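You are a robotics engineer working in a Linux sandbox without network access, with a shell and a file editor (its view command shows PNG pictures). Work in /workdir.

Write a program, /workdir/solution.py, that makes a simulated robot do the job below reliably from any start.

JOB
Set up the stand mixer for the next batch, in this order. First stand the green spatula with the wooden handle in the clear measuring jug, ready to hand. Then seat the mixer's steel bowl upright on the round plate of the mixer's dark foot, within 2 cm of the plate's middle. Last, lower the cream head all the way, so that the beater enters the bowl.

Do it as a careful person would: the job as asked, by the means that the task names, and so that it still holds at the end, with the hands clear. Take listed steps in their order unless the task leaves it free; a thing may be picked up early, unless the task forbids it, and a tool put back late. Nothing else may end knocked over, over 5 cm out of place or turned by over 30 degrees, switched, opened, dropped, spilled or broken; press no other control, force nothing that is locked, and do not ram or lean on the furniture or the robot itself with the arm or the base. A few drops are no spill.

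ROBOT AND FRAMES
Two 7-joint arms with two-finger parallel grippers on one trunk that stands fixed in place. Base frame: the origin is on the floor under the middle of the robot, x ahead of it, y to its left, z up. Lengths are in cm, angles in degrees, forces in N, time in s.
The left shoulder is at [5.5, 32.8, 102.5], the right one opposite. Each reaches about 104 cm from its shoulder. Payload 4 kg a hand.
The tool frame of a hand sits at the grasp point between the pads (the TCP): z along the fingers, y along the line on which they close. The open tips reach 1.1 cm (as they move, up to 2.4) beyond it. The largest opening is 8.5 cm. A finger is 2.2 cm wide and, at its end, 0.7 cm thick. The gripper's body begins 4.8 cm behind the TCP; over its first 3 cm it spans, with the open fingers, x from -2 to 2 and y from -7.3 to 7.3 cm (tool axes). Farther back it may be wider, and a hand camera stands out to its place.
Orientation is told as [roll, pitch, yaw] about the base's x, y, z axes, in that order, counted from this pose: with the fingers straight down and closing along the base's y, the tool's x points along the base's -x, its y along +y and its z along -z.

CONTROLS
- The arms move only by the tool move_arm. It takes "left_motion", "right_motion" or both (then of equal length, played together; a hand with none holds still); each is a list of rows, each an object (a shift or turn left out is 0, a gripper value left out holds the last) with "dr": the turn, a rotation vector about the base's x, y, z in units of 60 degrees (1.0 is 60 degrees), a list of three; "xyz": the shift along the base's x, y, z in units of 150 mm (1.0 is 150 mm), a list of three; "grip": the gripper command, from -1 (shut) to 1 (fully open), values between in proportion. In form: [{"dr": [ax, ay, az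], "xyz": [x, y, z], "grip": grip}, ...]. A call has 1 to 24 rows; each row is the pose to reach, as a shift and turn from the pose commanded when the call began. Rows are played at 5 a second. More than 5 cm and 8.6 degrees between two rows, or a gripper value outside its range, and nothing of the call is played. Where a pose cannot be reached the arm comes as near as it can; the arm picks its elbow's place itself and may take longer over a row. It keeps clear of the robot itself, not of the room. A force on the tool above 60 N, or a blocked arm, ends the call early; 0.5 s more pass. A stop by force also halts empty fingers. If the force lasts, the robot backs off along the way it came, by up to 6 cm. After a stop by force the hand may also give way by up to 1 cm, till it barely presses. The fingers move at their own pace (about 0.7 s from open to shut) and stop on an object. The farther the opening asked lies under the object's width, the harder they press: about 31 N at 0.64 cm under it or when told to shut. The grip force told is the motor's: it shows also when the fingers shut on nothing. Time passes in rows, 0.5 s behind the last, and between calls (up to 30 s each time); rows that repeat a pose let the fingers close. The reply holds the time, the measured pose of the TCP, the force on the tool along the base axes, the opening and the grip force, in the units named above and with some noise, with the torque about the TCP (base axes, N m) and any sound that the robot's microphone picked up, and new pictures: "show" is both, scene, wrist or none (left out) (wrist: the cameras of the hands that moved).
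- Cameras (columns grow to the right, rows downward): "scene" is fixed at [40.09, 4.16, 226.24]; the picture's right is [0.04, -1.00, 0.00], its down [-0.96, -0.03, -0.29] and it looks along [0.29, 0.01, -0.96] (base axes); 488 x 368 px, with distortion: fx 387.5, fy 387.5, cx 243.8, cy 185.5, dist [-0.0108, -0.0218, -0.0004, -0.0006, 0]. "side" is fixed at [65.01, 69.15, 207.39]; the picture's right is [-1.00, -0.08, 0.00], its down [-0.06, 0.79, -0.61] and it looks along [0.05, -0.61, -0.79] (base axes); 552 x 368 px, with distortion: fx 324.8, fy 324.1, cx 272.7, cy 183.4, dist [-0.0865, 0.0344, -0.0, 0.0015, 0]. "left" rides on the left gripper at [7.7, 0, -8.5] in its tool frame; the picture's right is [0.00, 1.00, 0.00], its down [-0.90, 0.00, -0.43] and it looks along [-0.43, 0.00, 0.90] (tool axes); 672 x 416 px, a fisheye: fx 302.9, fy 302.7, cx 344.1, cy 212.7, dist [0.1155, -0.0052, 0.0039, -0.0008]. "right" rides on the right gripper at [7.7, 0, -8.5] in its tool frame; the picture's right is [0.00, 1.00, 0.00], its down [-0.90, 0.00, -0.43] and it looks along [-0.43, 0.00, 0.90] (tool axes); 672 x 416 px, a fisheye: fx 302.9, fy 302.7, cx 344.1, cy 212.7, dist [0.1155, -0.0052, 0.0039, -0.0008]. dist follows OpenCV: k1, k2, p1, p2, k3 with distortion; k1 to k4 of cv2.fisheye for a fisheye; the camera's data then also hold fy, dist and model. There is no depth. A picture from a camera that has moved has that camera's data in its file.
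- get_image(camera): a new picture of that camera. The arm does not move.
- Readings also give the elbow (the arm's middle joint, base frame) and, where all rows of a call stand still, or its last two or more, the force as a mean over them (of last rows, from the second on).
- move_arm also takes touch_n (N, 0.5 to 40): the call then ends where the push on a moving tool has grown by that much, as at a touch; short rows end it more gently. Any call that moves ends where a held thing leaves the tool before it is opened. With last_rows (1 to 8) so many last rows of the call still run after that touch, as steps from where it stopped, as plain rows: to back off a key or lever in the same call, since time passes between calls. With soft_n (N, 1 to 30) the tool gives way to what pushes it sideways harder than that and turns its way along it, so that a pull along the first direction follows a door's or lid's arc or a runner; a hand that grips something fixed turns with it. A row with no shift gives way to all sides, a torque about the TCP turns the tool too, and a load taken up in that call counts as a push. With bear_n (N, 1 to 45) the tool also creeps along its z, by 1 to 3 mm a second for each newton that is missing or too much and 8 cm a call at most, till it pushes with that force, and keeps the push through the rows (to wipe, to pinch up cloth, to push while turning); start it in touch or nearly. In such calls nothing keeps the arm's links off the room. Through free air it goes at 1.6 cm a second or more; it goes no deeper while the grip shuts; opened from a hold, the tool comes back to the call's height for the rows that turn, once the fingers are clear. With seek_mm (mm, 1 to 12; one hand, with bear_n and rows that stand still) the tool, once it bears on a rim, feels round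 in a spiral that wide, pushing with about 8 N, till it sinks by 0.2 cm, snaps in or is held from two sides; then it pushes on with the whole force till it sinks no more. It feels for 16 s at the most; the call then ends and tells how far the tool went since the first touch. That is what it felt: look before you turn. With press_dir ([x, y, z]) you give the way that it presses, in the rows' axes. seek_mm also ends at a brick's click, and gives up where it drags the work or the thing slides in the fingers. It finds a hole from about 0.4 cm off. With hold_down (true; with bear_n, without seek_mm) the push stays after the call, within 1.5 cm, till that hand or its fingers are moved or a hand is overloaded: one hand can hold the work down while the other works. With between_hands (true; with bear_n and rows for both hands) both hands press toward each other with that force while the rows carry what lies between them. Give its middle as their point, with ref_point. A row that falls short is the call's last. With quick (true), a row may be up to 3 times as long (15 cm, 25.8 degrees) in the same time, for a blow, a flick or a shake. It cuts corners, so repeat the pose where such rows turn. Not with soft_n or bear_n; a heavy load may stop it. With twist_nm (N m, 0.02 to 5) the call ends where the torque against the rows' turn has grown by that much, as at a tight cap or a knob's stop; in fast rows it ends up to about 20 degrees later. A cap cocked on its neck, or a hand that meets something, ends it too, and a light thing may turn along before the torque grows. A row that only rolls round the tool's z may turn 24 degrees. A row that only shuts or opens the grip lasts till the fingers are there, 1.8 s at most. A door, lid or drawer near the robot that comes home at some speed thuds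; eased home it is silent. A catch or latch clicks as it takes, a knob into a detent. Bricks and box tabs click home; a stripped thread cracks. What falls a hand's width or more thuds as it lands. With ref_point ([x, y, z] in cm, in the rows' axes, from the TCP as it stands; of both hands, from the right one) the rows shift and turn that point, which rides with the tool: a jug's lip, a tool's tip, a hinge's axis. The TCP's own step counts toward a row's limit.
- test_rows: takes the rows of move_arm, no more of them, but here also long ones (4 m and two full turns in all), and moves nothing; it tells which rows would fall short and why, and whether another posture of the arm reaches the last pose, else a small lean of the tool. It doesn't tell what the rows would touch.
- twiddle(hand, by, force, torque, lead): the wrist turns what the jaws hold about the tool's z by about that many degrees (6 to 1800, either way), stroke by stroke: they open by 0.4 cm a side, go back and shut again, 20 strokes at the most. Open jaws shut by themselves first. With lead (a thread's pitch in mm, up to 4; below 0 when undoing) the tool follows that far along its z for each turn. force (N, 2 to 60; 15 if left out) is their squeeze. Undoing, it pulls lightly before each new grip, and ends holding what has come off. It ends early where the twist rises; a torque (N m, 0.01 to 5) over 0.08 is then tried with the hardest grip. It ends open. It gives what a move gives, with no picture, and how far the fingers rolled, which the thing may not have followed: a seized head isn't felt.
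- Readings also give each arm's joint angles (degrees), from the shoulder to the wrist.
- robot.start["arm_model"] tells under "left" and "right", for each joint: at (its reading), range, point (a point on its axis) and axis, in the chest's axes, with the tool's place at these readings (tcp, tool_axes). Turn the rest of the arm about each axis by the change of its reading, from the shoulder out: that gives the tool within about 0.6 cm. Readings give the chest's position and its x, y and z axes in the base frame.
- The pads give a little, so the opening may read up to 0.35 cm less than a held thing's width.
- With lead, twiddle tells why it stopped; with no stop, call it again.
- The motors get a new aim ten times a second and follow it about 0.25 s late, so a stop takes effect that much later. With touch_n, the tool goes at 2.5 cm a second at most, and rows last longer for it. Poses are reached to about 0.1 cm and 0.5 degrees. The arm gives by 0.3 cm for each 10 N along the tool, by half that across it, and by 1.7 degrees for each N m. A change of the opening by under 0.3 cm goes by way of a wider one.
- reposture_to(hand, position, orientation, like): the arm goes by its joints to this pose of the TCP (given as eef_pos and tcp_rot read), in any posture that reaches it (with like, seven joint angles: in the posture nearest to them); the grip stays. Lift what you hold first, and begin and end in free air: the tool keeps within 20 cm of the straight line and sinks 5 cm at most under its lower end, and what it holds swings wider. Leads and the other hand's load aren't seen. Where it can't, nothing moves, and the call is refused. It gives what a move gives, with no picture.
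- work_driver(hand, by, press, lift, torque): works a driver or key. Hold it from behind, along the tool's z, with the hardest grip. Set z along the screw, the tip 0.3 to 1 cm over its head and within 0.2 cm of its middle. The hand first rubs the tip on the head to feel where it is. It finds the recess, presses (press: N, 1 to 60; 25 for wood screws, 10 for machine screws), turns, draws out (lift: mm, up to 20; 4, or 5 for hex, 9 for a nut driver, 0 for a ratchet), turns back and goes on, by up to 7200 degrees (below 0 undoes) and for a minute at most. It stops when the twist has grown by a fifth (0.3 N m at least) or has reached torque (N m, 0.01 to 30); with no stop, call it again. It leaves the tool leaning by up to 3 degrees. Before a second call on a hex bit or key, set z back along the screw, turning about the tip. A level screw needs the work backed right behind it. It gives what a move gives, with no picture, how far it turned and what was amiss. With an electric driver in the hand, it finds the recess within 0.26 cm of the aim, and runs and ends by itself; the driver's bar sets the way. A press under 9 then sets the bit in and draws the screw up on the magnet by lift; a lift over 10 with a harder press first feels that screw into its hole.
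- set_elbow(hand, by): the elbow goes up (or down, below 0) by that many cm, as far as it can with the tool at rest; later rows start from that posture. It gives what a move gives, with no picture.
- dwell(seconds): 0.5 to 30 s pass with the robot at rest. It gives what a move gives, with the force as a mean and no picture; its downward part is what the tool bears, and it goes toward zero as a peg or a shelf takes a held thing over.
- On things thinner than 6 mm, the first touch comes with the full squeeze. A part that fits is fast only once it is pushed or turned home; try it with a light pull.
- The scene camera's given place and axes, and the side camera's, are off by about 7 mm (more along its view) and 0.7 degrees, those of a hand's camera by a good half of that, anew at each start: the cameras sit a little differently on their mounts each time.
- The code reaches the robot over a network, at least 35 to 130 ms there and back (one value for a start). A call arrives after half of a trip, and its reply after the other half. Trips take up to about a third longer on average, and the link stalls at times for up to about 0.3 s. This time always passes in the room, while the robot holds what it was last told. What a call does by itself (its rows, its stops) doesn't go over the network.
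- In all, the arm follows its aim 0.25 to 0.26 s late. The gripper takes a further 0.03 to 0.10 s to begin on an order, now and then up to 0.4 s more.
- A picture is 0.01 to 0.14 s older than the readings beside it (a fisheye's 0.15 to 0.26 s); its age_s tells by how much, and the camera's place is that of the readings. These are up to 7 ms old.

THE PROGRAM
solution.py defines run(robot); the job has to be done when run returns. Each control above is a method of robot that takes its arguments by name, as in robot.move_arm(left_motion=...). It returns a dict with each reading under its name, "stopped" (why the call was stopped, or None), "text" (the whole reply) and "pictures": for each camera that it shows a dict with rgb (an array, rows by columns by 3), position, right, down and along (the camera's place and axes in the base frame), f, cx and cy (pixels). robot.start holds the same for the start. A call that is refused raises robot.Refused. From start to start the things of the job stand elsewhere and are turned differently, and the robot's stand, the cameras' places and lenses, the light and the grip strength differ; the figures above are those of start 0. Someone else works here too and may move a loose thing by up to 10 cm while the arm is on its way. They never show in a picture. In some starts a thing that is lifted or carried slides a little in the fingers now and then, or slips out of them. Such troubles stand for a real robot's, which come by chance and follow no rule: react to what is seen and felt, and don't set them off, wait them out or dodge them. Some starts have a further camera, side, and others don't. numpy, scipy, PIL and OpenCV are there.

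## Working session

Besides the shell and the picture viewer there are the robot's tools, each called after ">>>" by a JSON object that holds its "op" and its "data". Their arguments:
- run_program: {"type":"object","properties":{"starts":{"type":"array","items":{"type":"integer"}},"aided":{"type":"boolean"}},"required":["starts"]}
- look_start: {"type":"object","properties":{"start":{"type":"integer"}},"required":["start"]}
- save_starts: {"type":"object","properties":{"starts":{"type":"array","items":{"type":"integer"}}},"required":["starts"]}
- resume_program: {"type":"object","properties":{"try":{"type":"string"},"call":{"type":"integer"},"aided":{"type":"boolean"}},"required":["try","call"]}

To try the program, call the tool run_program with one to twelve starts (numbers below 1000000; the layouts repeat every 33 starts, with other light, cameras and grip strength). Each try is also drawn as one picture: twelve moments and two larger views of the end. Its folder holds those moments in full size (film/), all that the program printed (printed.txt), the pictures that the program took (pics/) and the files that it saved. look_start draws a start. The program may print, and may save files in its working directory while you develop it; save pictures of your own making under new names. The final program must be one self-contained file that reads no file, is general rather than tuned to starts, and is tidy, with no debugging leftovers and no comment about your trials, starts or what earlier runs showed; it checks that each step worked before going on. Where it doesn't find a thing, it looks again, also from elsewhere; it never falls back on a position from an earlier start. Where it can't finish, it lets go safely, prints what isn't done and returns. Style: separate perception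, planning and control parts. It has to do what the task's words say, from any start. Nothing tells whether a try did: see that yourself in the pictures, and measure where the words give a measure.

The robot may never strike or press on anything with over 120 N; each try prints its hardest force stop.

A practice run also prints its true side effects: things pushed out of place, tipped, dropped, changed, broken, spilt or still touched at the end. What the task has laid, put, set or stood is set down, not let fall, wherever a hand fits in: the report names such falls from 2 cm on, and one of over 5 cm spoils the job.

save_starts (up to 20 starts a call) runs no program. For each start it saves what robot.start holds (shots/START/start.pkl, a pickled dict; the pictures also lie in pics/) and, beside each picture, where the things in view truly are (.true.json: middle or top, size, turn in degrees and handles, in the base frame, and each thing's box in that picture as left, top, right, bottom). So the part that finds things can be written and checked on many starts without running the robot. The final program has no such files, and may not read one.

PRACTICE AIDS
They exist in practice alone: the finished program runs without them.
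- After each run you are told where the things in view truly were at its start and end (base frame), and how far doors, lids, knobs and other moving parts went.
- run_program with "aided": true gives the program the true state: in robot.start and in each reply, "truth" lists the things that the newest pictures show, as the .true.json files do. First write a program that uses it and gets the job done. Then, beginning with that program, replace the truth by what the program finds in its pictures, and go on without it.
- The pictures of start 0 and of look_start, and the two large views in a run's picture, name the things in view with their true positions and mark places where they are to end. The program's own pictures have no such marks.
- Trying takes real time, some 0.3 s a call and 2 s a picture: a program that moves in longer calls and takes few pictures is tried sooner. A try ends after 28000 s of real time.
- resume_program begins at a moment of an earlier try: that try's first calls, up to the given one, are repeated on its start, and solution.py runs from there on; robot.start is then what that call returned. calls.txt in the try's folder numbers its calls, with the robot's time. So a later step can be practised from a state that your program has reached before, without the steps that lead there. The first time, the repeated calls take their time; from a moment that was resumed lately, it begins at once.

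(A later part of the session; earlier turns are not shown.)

View /workdir/dev/t.png

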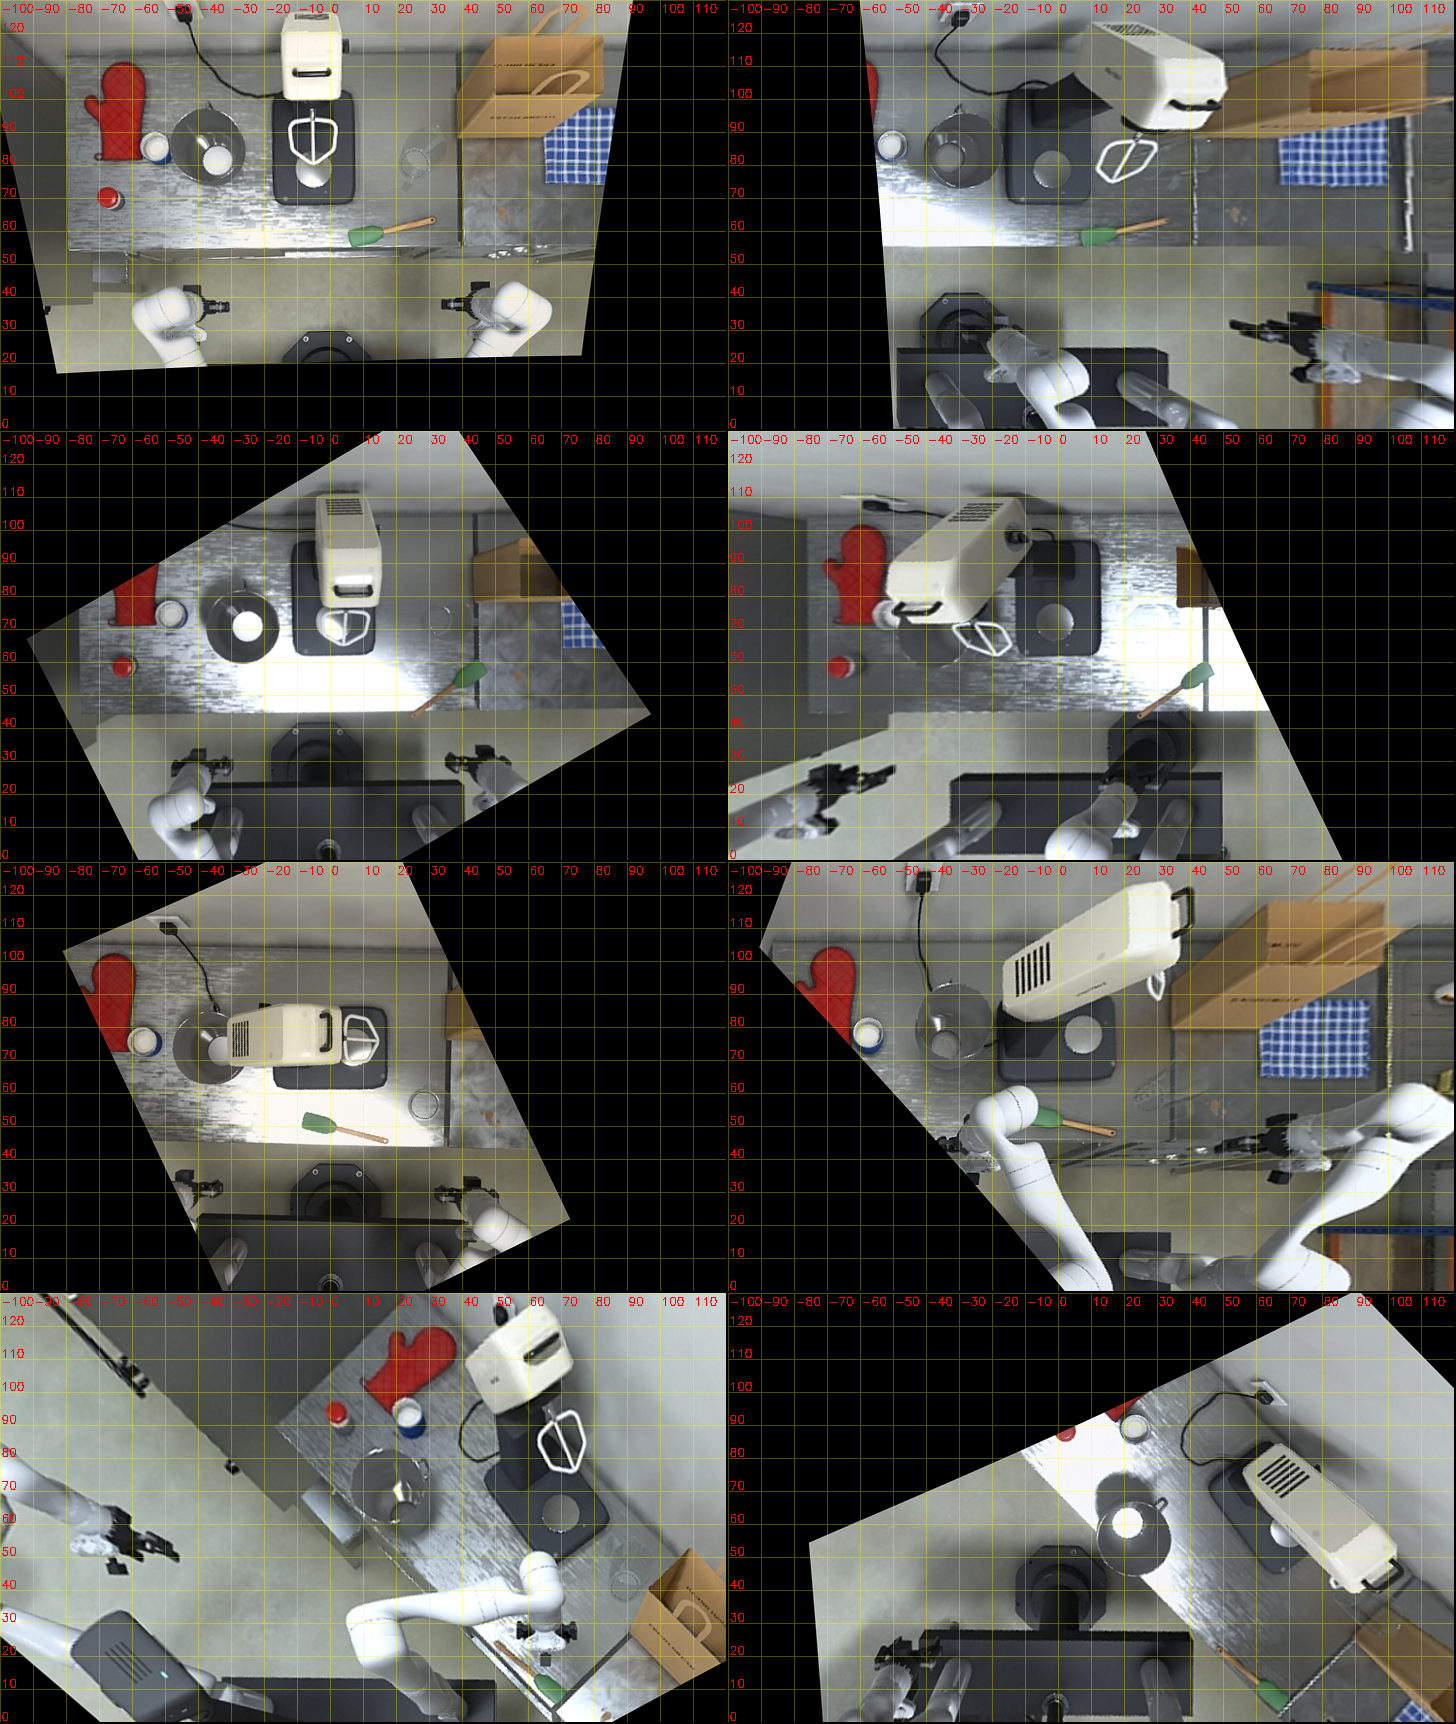

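```bash
cd /workdir && ls -la . src dev runs && cat src/10_geometry.py src/20_shapes.py
```

```text
.:
total 44
drwxr-xr-x  8 agent agent 4096 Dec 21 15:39 .
drwxr-xr-x 22 root  root  4096 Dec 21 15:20 ..
drwxr-xr-x  2 agent agent 4096 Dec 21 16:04 dev
drwxr-xr-x  2 agent agent 4096 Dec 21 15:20 pics
drwxr-xr-x  7 agent agent 4096 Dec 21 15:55 runs
drwxr-xr-x 25 agent agent 4096 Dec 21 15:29 shots
-rw-r--r--  1 agent agent 9383 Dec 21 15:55 solution.py
drwxr-xr-x  2 agent agent 4096 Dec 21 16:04 src
drwxr-xr-x  3 agent agent 4096 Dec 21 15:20 start0

dev:
total 15724
drwxr-xr-x 2 agent agent    4096 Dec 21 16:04 .
drwxr-xr-x 8 agent agent    4096 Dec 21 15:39 ..
-rw-r--r-- 1 agent agent    2006 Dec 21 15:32 base.py
-rw-r--r-- 1 agent agent    1836 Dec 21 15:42 cam.py
-rw-r--r-- 1 agent agent    1308 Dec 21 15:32 ex1.py
-rw-r--r-- 1 agent agent    1223 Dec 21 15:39 ex2.py
-rw-r--r-- 1 agent agent    2424 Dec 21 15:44 ex3.py
-rw-r--r-- 1 agent agent    2898 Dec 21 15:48 ex4.py
-rw-r--r-- 1 agent agent    1286 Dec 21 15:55 ex5.py
-rw-r--r-- 1 agent agent     534 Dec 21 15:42 g1.py
-rw-r--r-- 1 agent agent     983 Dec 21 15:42 g2.py
-rw-r--r-- 1 agent agent     813 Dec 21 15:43 g3.py
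-rw-r--r-- 1 agent agent     253 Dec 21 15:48 g4.py
-rw-r--r-- 1 agent agent    1603 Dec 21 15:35 k1.py
-rw-r--r-- 1 agent agent     727 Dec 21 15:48 k2.py
-rw-r--r-- 1 agent agent    6091 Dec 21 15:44 kin0.py
-rw-r--r-- 1 agent agent 2689593 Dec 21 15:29 m0.png
-rw-r--r-- 1 agent agent 2623027 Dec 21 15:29 m1.png
-rw-r--r-- 1 agent agent 2732448 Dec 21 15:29 m2.png
-rw-r--r-- 1 agent agent 2165162 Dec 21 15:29 m3.png
-rw-r--r-- 1 agent agent     642 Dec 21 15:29 mont.py
-rw-r--r-- 1 agent agent     324 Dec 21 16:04 room.py
-rw-r--r-- 1 agent agent     493 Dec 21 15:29 summ.py
-rw-r--r-- 1 agent agent 2835491 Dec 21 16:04 t.png
-rw-r--r-- 1 agent agent 1319682 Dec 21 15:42 t2.png
-rw-r--r-- 1 agent agent 1627391 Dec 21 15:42 t3.png
-rw-r--r-- 1 agent agent     704 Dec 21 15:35 tile.py
-rw-r--r-- 1 agent agent     783 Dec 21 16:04 truth.py

runs:
total 28
drwxr-xr-x 7 agent agent 4096 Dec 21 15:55 .
drwxr-xr-x 8 agent agent 4096 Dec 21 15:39 ..
drwxr-xr-x 4 agent agent 4096 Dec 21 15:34 003_start0
drwxr-xr-x 4 agent agent 4096 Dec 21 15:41 004_start0
drwxr-xr-x 4 agent agent 4096 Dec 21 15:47 005_start0
drwxr-xr-x 4 agent agent 4096 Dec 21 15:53 006_start0
drwxr-xr-x 4 agent agent 4096 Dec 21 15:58 007_start0

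src:
total 28
drwxr-xr-x 2 agent agent  4096 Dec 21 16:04 .
drwxr-xr-x 8 agent agent  4096 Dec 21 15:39 ..
-rw-r--r-- 1 agent agent  3388 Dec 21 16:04 10_geometry.py
-rw-r--r-- 1 agent agent  1599 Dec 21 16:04 20_shapes.py
-rw-r--r-- 1 agent agent 11539 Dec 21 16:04 40_kinematics.py
"""Set up the stand mixer: spatula into the jug, bowl onto the plate, head down.

The file has five parts: geometry, the shapes of the things, perception, planning and control;
the job at the end ties them together. Lengths are in cm and angles in radians. A pose is a
4 x 4 matrix in the base frame, and most helpers also take stacks of poses.
"""
import itertools
import warnings
from dataclasses import dataclass, field, replace
from functools import cached_property

import cv2
import numpy as np
from scipy import ndimage, optimize
from scipy.spatial import ConvexHull
from scipy.spatial.transform import Rotation

# ======================================================================================
# Geometry
# ======================================================================================

DEG = np.pi / 180
EX, EY, EZ = np.eye(3)
HANDS = ("left", "right")
inv = np.linalg.inv


def norm(v):
    return np.linalg.norm(v, axis=-1)


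def unit(v):
    return v / (norm(v)[..., None] + 1e-12)


def vec(x, y, z):
    return np.stack(np.broadcast_arrays(x, y, z), -1).astype(float)


def heading(angle):
    return vec(np.cos(angle), np.sin(angle), 0)


def bearing(v):
    return np.arctan2(v[..., 1], v[..., 0])


def wrapped(angle):
    return (angle + np.pi) % (2 * np.pi) - np.pi


def shift(v):
    v = np.asarray(v, float)
    pose = np.tile(np.eye(4), v.shape[:-1] + (1, 1))
    pose[..., :3, 3] = v
    return pose


def spin(rotvec):
    rotvec = np.asarray(rotvec, float)
    pose = shift(np.zeros_like(rotvec))
    pose[..., :3, :3] = Rotation.from_rotvec(rotvec.reshape(-1, 3)).as_matrix().reshape(
        rotvec.shape[:-1] + (3, 3))
    return pose


def about(axis, angle):
    return spin(np.multiply.outer(angle, axis))


def frame(place, z, x):
    """The pose at `place` whose z axis is `z` and whose x axis leans toward `x`."""
    place, z, x = np.broadcast_arrays(place, unit(z), x)
    y = unit(np.cross(z, x))
    pose = shift(place)
    pose[..., :3, :3] = np.stack([np.cross(y, z), y, z], -1)
    return pose


def origin(pose):
    return pose[..., :3, 3]


def yaw_of(pose):
    return bearing(pose[..., :3, 0])


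def carry(pose, points):
    """Points of a pose's own frame, in the outer frame."""
    points = np.asarray(points, float)
    if points.ndim == 1:
        return pose[..., :3, :3] @ points + origin(pose)
    return points @ np.swapaxes(pose[..., :3, :3], -1, -2) + origin(pose)[..., None, :]


def difference(start, goal):
    """The shift and the rotation vector that take one pose to another, in the outer axes."""
    turn = goal[..., :3, :3] @ np.swapaxes(start[..., :3, :3], -1, -2)
    rotvec = Rotation.from_matrix(turn.reshape(-1, 3, 3)).as_rotvec()
    return origin(goal) - origin(start), rotvec.reshape(turn.shape[:-1])


def nudged(pose, move, rotvec):
    """The pose shifted, and turned about its own origin, in the outer axes."""
    return shift(origin(pose) + move) @ spin(rotvec) @ shift(-origin(pose)) @ pose


def apart(a, b):
    """The distance between two places, seen from above."""
    return norm((a - b)[..., :2])


def grid(*axes):
    """Every combination of the given values, as one flat array for each axis."""
    return [a.ravel() for a in np.meshgrid(*axes, indexing="ij")]


def circle(radius, height, count=48):
    return heading(np.linspace(0, 2 * np.pi, count + 1)) * radius + EZ * height


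# ======================================================================================
# Shapes of the things
# ======================================================================================

WORKTOP = 90.0

# Mixer: the origin is on the worktop under the plate's middle, x points to the column.
PLATE_RADIUS, PLATE_TOP = 5.4, 4.05
HINGE = vec(20.4, 0, 23.2)
HEAD_RAISED = 50 * DEG
# Head: the origin is on the hinge, with the mixer's axes when it is down.
BAR = vec(-30.2, 0, 5.6)
BAR_HALF = 3.2

# Bowl and jug: the origin is under the middle, x points to the handle.
BOWL_RADIUS, BOWL_HEIGHT = 9.9, 15.0
JUG_RADIUS, JUG_HEIGHT = 5.75, 14.5
JUG_RING, JUG_FLOOR = 3.95, 0.4

# Spatula: the origin is in its middle, x points to the blade's tip, z out of its flat side.
SPATULA_HALF, SPATULA_MID = 13.3, 0.65
SPATULA_TIP = EX * SPATULA_HALF


def standing(x, y, yaw=0.0, height=0.0):
    """The pose of a thing that stands level on, or `height` over, the worktop."""
    return shift(vec(x, y, WORKTOP + height)) @ about(EZ, yaw)


def head_pose(mixer, angle):
    return mixer @ shift(HINGE) @ about(EY, angle)


@dataclass
class Scene:
    """What is known of the workplace. None stands for a thing that hasn't been found."""
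    mixer: np.ndarray = None
    head_angle: float = HEAD_RAISED
    bowl: np.ndarray = None
    jug: np.ndarray = None
    jug_handles: np.ndarray = field(default_factory=lambda: np.arange(0, 360, 20) * DEG)
    spatula: np.ndarray = None
    bag: np.ndarray = None
    edge: np.ndarray = None     # on the worktop's front edge, x pointing across the worktop
```

```bash
cd /workdir && cat src/40_kinematics.py dev/truth.py dev/cam.py dev/tile.py
```

```text
# ======================================================================================
# Planning: the arms and the room
# ======================================================================================

OPEN = 8.5
LENS = vec(7.7, 0, -8.5)
LENS_TILT = 25.5 * DEG


def finger_reach(opening):
    """How far the fingertips stand out beyond the TCP."""
    return 2.4 - 1.3 * (opening / OPEN) ** 2


def hand_balls(opening):
    """Balls (x, y, z, radius) that cover the pads, and the rest of the hand, in the tool frame."""
    half, tip = opening / 2, finger_reach(opening)
    pads = [(x, side * (half + 0.35), tip - back, 0.6)
            for side in (-1, 1) for x in (-0.6, 0.6) for back in (0.55, 2.0, 3.2)]
    body = [(0, 0, -8.8, 2.8), (0, 0, -12, 4.2), (0, 0, -16.5, 4.2), (0, 0, -21, 4.2), (0, 0, -26, 4.8),
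            (-4.2, 0, -10.5, 3.1), (8, 0, -10, 2.4), (5.3, 0, -11.5, 1.7)]
    for side in (-1, 1):
        body += [(0, side * (half + 1.3), tip - 5.0, 1.6), (0, side * (half / 2 + 3.4), -6.9, 1.9),
                 (0, side * 4.9, -9.8, 2.1), (5.6, side * 2.6, -16, 2.8)]
    return np.array(pads), np.array(body)


class Arm:
    """The kinematics of one arm, for many postures at a time."""

    LINK_RADII = np.array([5.5, 5.5, 5.5, 6.5, 5.5, 5.0, 4.5, 5.5])

    def __init__(self, start, hand):
        model = start["arm_model"][hand]
        chest, axes = np.array(start["chest position"]), np.array(start["chest axes"])
        self.hand = hand
        self.reading = np.radians(model["at"])
        self.low, self.high = np.radians(model["range"]).T.copy()
        self.low[3] = 12 * DEG      # a straight elbow leaves nothing for corrections
        self.points = chest + np.array(model["point"]) @ axes
        self.axes = unit(np.array(model["axis"]) @ axes)
        self.cross = np.array([np.cross(np.eye(3), axis) for axis in self.axes])
        tool_axes = np.array(model["tool_axes"]) @ axes
        self.tool = frame(chest + np.array(model["tcp"]) @ axes, tool_axes[2], tool_axes[0])
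        self.shoulder = self.points[1] * [1, 1, 0] + EZ * chest[2]

    def forward(self, q):
        """Tool poses, and a point on each joint's axis with that axis."""
        turn, move = np.tile(np.eye(3), (len(q), 1, 1)), np.zeros((len(q), 3))
        points, axes = np.empty((2, len(q), 7, 3))
        for i, cross in enumerate(self.cross):
            angle = (q[:, i] - self.reading[i])[:, None, None]
            points[:, i], axes[:, i] = turn @ self.points[i] + move, turn @ self.axes[i]
            turn = turn @ (np.eye(3) + np.sin(angle) * cross + (1 - np.cos(angle)) * (cross @ cross))
            move = points[:, i] - turn @ self.points[i]
        chain = shift(move)
        chain[:, :3, :3] = turn
        return chain @ self.tool, points, axes

    def solve(self, q, goal, rounds):
        """Least-motion steps toward the goal, as the robot's controller takes them.

        Returns the postures and whether each has arrived."""
        for done in range(rounds + 1):
            tool, points, axes = self.forward(q)
            move, rotvec = difference(tool, goal)
            error = np.concatenate([move / 100, rotvec * 0.3], 1)
            if done == rounds:
                return q, norm(error) < 1.5e-3
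            columns = np.concatenate([np.cross(axes, origin(tool)[:, None] - points) / 100, axes * 0.3], 2)
            gram = np.swapaxes(columns, 1, 2) @ columns + 5e-5 * np.eye(6)
            step = (columns @ np.linalg.solve(gram, error[..., None]))[..., 0]
            step /= np.maximum(1, 2 * np.abs(step).max(1, keepdims=True))
            q = np.clip(q + step, self.low + 4 * DEG, self.high - 4 * DEG)

    def slack(self, q):
        return np.minimum(q - self.low, self.high - q).min(-1)

    def links(self, points):
        """Centres of balls along the upper arm and the forearm."""
        part = np.array([0.25, 0.5, 0.75, 1.0])[:, None]
        return np.concatenate([points[:, a, None] * (1 - part) + points[:, b, None] * part
                               for a, b in ((1, 3), (3, 5))], 1)

    def balls(self, q, opening):
        """Balls (x, y, z, radius) that cover the whole arm in one posture."""
        tool, points, _ = self.forward(q[None])
        hand = np.vstack(hand_balls(opening))
        centres = np.vstack([self.shoulder, self.links(points)[0], carry(tool[0], hand[:, :3])])
        return np.c_[centres, np.r_[6.5, self.LINK_RADII, hand[:, 3]]]


def box(pose, low, high, rounding=0.0):
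    """The distance function of a box between two corners in a pose's frame."""
    low, high = np.array(low, float), np.array(high, float)
    back, half = shift(-(low + high) / 2) @ inv(pose), (high - low) / 2 - rounding

    def distance(points):
        out = np.abs(points @ back[:3, :3].T + back[:3, 3]) - half
        x, y, z = out[..., 0], out[..., 1], out[..., 2]
        outside = np.sqrt(np.maximum(x, 0) ** 2 + np.maximum(y, 0) ** 2 + np.maximum(z, 0) ** 2)
        return outside + np.minimum(np.maximum(np.maximum(x, y), z), 0) - rounding
    return distance


def shell(pose, profile):
    """The distance function of a round wall whose profile is a line of (radius, height) points."""
    back, profile = inv(pose), np.array(profile, float)

    def distance(points):
        local = points @ back[:3, :3].T + back[:3, 3]
        r, z = np.hypot(local[..., 0], local[..., 1]), local[..., 2]
        gaps = []
        for (r0, z0), (dr, dz) in zip(profile, np.diff(profile, axis=0)):
            t = np.clip(((r - r0) * dr + (z - z0) * dz) / (dr * dr + dz * dz), 0, 1)
            gaps.append(np.hypot(r - r0 - t * dr, z - z0 - t * dz))
        return np.minimum.reduce(gaps)
    return distance


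def cluster(balls):
    """The distance function of a set of balls."""
    centres, radii = balls[:, :3], balls[:, 3]

    def distance(points):
        square = (points ** 2).sum(-1)[..., None] - 2 * points @ centres.T + (centres ** 2).sum(-1)
        return (np.sqrt(np.maximum(square, 0)) - radii).min(-1)
    return distance


def placed(pose, balls):
    return np.c_[carry(pose, balls[:, :3]), balls[:, 3]]


SPATULA_BALLS = np.array([(x, 0, 0, 1.0) for x in np.arange(-12.4, 4, 2.0)]
                         + [(x, y, 0, 1.0) for x in (5, 7.5, 10, 12.4) for y in (-1.8, 1.8)])
BOWL_BALLS = np.array([(0, 0, 10, 8.4), (12.4, 0, 8, 1.6), (12.4, 0, 11.5, 1.6)]
                      + [(*point, 0.8) for point in circle(9.3, 14.3, 16)[:-1]])


def obstacles(scene, shoulders):
    """(name, distance function) for all that an arm has to keep clear of, itself left aside."""
    found = [("worktop", lambda points: points[..., 2] - WORKTOP),
             ("mast", box(np.eye(4), (-32, -8, 80), (-2, 8, 150))),
             ("mast", box(np.eye(4), (-32, -12, 145), (6, 12, 185)))]
    extents = []
    if scene.mixer is not None:
        head = head_pose(scene.mixer, scene.head_angle)
        found += [("foot", box(scene.mixer, (-11, -11.7, -2), (22.5, 11.7, 4), 1)),
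                  ("column", box(scene.mixer, (11.7, -5.8, 0), (22.5, 5.8, 23), 1)),
                  ("head", box(head, (-27.5, -6.3, 0), (2.7, 6.3, 11.4), 1.2)),
                  ("dial", box(head, (-8, -9, 3), (-2, -5, 8.5))),
                  ("hub", box(head, (-25, -4.5, -2.5), (-16, 4.5, 2), 2)),
                  ("beater", box(head, (-21, -5.8, -14), (-20, 5.8, -5.6), 0.5)),
                  ("beater", box(head, (-21, -2.5, -16.6), (-20, 2.5, 0), 0.5)),
                  ("bar", box(head, (-30.8, -4.1, 5), (-27, 4.1, 6.2), 0.5))]
        extents.append(placed(scene.mixer, np.array([(0, 0, 0, 11), (12, 0, 0, 11), (24.5, 0, 0, 6)])))
    if scene.bowl is not None:
        found += [("bowl", shell(scene.bowl, [(0, 0.5), (4.5, 0.5), (9, 5.5), (BOWL_RADIUS, BOWL_HEIGHT)])),
                  ("bowl handle", box(scene.bowl, (9.5, -1.5, 6), (13.9, 1.5, 13.5), 0.5))]
        extents.append(placed(scene.bowl, np.array([(0, 0, 0, 10.0)])))
    if scene.jug is not None:
        handles = np.array([(*(heading(angle) * 9.6 + EZ * z), 1.9)
                            for angle in scene.jug_handles for z in (4, 8, 11.5)])
        found += [("jug", shell(scene.jug, [(0, 0), (4.6, 0), (JUG_RADIUS + 0.3, JUG_HEIGHT)])),
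                  ("jug handle", cluster(placed(scene.jug, handles)))]
        extents.append(placed(scene.jug, np.array([(0, 0, 0, 6.0)])))
    if scene.spatula is not None:
        found.append(("spatula", box(scene.spatula, (-SPATULA_HALF, -1, -0.7), (3.5, 1, 0.7))))
        found.append(("spatula", box(scene.spatula, (3.5, -2.7, -0.7), (SPATULA_HALF, 2.7, 0.7))))
        extents.append(placed(scene.spatula, SPATULA_BALLS))
    if scene.bag is not None:
        found += [("bag", box(scene.bag, (-8, -14, 0), (8, 14, 31))),
                  ("bag", box(scene.bag, (-9, -7, 28), (9, 7, 42)))]
        extents.append(placed(scene.bag, np.array([(0, 0, 0, 6.0)])))
    if scene.edge is not None and extents:
        # Only the stretch of worktop that the things and the robot span is known to be free.
        local = placed(inv(scene.edge), np.vstack(extents))
        sides = carry(inv(scene.edge), shoulders)[:, 1]
        depth = (local[:, 0] + local[:, 3]).max() + 2
        left = max((local[:, 1] + local[:, 3]).max() + 20, sides.max() + 36)
        right = min((local[:, 1] - local[:, 3]).min() - 20, sides.min() - 36)
        found += [("beyond", box(scene.edge, (depth, -300, -99), (300, 300, 300))),
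                  ("beyond", box(scene.edge, (-18, left, -99), (300, 300, 300))),
                  ("beyond", box(scene.edge, (-18, -300, -99), (300, right, 300)))]
    return found


@dataclass
class Space:
    """The surroundings of one arm during a move, with the state of its hand."""
    arm: Arm
    solids: list
    opening: float = OPEN
    load: np.ndarray = None     # balls in the tool frame; one set, or one for each posture
    touching: tuple = ()        # names of solids that the pads and the load may come up to

    PAD_GAP, HAND_GAP, LINK_GAP = 0.1, 0.6, 2.0

    def gaps(self, q, pick=slice(None)):
        """For each posture, the free room at the pads, around the load and around all the rest."""
        tool, points, _ = self.arm.forward(q)
        pads, body = hand_balls(self.opening)
        load = pads[:1] if self.load is None else self.load if self.load.ndim == 2 else self.load[pick]
        links = self.arm.links(points)
        centres = np.concatenate([carry(tool, pads[:, :3]), carry(tool, load[..., :3]),
                                  carry(tool, body[:, :3]), links], 1)
        first, second = len(pads), len(pads) + load.shape[-2]
        room = np.full(centres.shape[:2], 50.0)
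        for name, distance in self.solids:
            part = slice(second if name in self.touching else 0, None)
            room[:, part] = np.minimum(room[:, part], distance(centres[:, part]))
        own = np.concatenate([np.broadcast_to([self.arm.shoulder - EZ * 8, self.arm.shoulder],
                                              (len(q), 2, 3)), links[:, :2]], 1)
        room[:, :-8] = np.minimum(room[:, :-8], norm(centres[:, :-8, None] - own[:, None]).min(-1) - 8)
        rest = np.r_[body[:, 3] + self.HAND_GAP, Arm.LINK_RADII + self.LINK_GAP]
        low = centres[:, -13:, 2].min(1) - (WORKTOP + 12)    # wrist and arm stay over small clutter
        return np.c_[(room[:, :first] - pads[:, 3]).min(1) - self.PAD_GAP,
                     (room[:, first:second] - load[..., 3]).min(1) - self.PAD_GAP,
                     np.minimum((room[:, second:] - rest).min(1), low)]
def truth_scene(things, start=None):
    t={x['name']:x for x in things}; s=Scene()
    h=t.get('stand mixer head')
    if h:
        ax=np.array(h['axis']); m=t.get('stand mixer')
        yaw=np.arctan2(ax[1],ax[0])-np.pi/2
        d=np.array(h['pivot'])-h['handles'][0]
        if abs(h['now']-50)<2 and m: yaw=(yaw+wrapped(np.radians(m['yaw']+90)-yaw)*.5)
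        p=np.array(h['pivot'])-heading(yaw)*HINGE[0]; s.mixer=standing(p[0],p[1],yaw); s.head_angle=h['now']*DEG
    b=t.get('mixer bowl')
    if b: s.bowl=standing(*b['centre'][:2],b['yaw']*DEG,b['centre'][2]-97.5)
    j=t.get('jug')
    if j: s.jug=standing(*j['top'][:2]); s.jug_handles=np.array([j['yaw']*DEG])
    p=t.get('silicone spatula')
    if p: s.spatula=standing(*p['centre'][:2],p['yaw']*DEG,.65)
    return s
import numpy as np,cv2,json
def load(f):
    d=json.load(open(f[:-4]+'.json')); d['rgb']=cv2.imread(f)[:,:,::-1].copy(); return d
def proj(d,X):
    M=np.array([d['right'],d['down'],d['along']]); c=(np.asarray(X,float)-d['position'])@M.T
    k=d['dist']
    if d['model']=='fisheye':
        r=np.hypot(c[...,0],c[...,1])+1e-9; t=np.arctan2(r,c[...,2]); t2=t*t
        s=t*(1+t2*(k[0]+t2*(k[1]+t2*(k[2]+t2*k[3]))))/r; x,y=c[...,0]*s,c[...,1]*s
    else:
        x,y=c[...,0]/c[...,2],c[...,1]/c[...,2]; r=x*x+y*y; s=1+r*(k[0]+r*(k[1]+r*k[4]))
        x,y=x*s+2*k[2]*x*y+k[3]*(r+2*x*x),y*s+k[2]*(r+2*y*y)+2*k[3]*x*y
    return np.stack([d['f']*x+d['cx'],d['fy']*y+d['cy']],-1)
def rect(d,o,u,v,ur,vr,s=20,step=2,title=''):
    U,V=np.meshgrid(np.arange(ur[0],ur[1],1/s),np.arange(vr[1],vr[0],-1/s))
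    X=np.array(o,float)+U[...,None]*np.array(u)+V[...,None]*np.array(v)
    m=proj(d,X).astype(np.float32); im=cv2.remap(d['rgb'][:,:,::-1].copy(),m[...,0],m[...,1],cv2.INTER_CUBIC)
    ov=im.copy()
    for a in range(int(np.ceil(ur[0]/step))*step,int(ur[1])+1,step):
        x=int((a-ur[0])*s); cv2.line(ov,(x,0),(x,im.shape[0]),(0,255,255),1); cv2.putText(im,str(a),(x+1,12),0,.38,(0,0,255),1);cv2.putText(ov,str(a),(x+1,12),0,.38,(0,0,255),1)
    for a in range(int(np.ceil(vr[0]/step))*step,int(vr[1])+1,step):
        y=int((vr[1]-a)*s); cv2.line(ov,(0,y),(im.shape[1],y),(0,255,255),1); cv2.putText(im,str(a),(1,y-2),0,.38,(0,0,255),1);cv2.putText(ov,str(a),(1,y-2),0,.38,(0,0,255),1)
    return cv2.addWeighted(im,.7,ov,.3,0)
def grid(ims,cols):
    H=max(i.shape[0] for i in ims);W=max(i.shape[1] for i in ims)
    ims=[np.pad(i,((0,H-i.shape[0]+2),(0,W-i.shape[1]+2),(0,0))) for i in ims]
    while len(ims)%cols: ims.append(np.zeros_like(ims[0]))
    return np.vstack([np.hstack(ims[i:i+cols]) for i in range(0,len(ims),cols)])
import sys,cv2,numpy as np,os
out,cols,scale,flip=sys.argv[1],int(sys.argv[2]),float(sys.argv[3]),int(sys.argv[4])
ims=[]
for f in sys.argv[5:]:
    im=cv2.imread(f)
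    if flip and ('left' in f or 'right' in f): im=im[::-1,::-1].copy()
    im=cv2.resize(im,None,fx=scale,fy=scale,interpolation=cv2.INTER_CUBIC if scale>1 else cv2.INTER_AREA)
    cv2.putText(im,os.path.basename(f)[:-4],(5,18),0,.55,(0,0,255),2); ims.append(im)
H=max(i.shape[0] for i in ims);W=max(i.shape[1] for i in ims)
ims=[np.pad(i,((0,H-i.shape[0]),(0,W-i.shape[1]),(0,0))) for i in ims]
while len(ims)%cols: ims.append(np.zeros_like(ims[0]))
cv2.imwrite(out,np.vstack([np.hstack(ims[i:i+cols]) for i in range(0,len(ims),cols)]))
```

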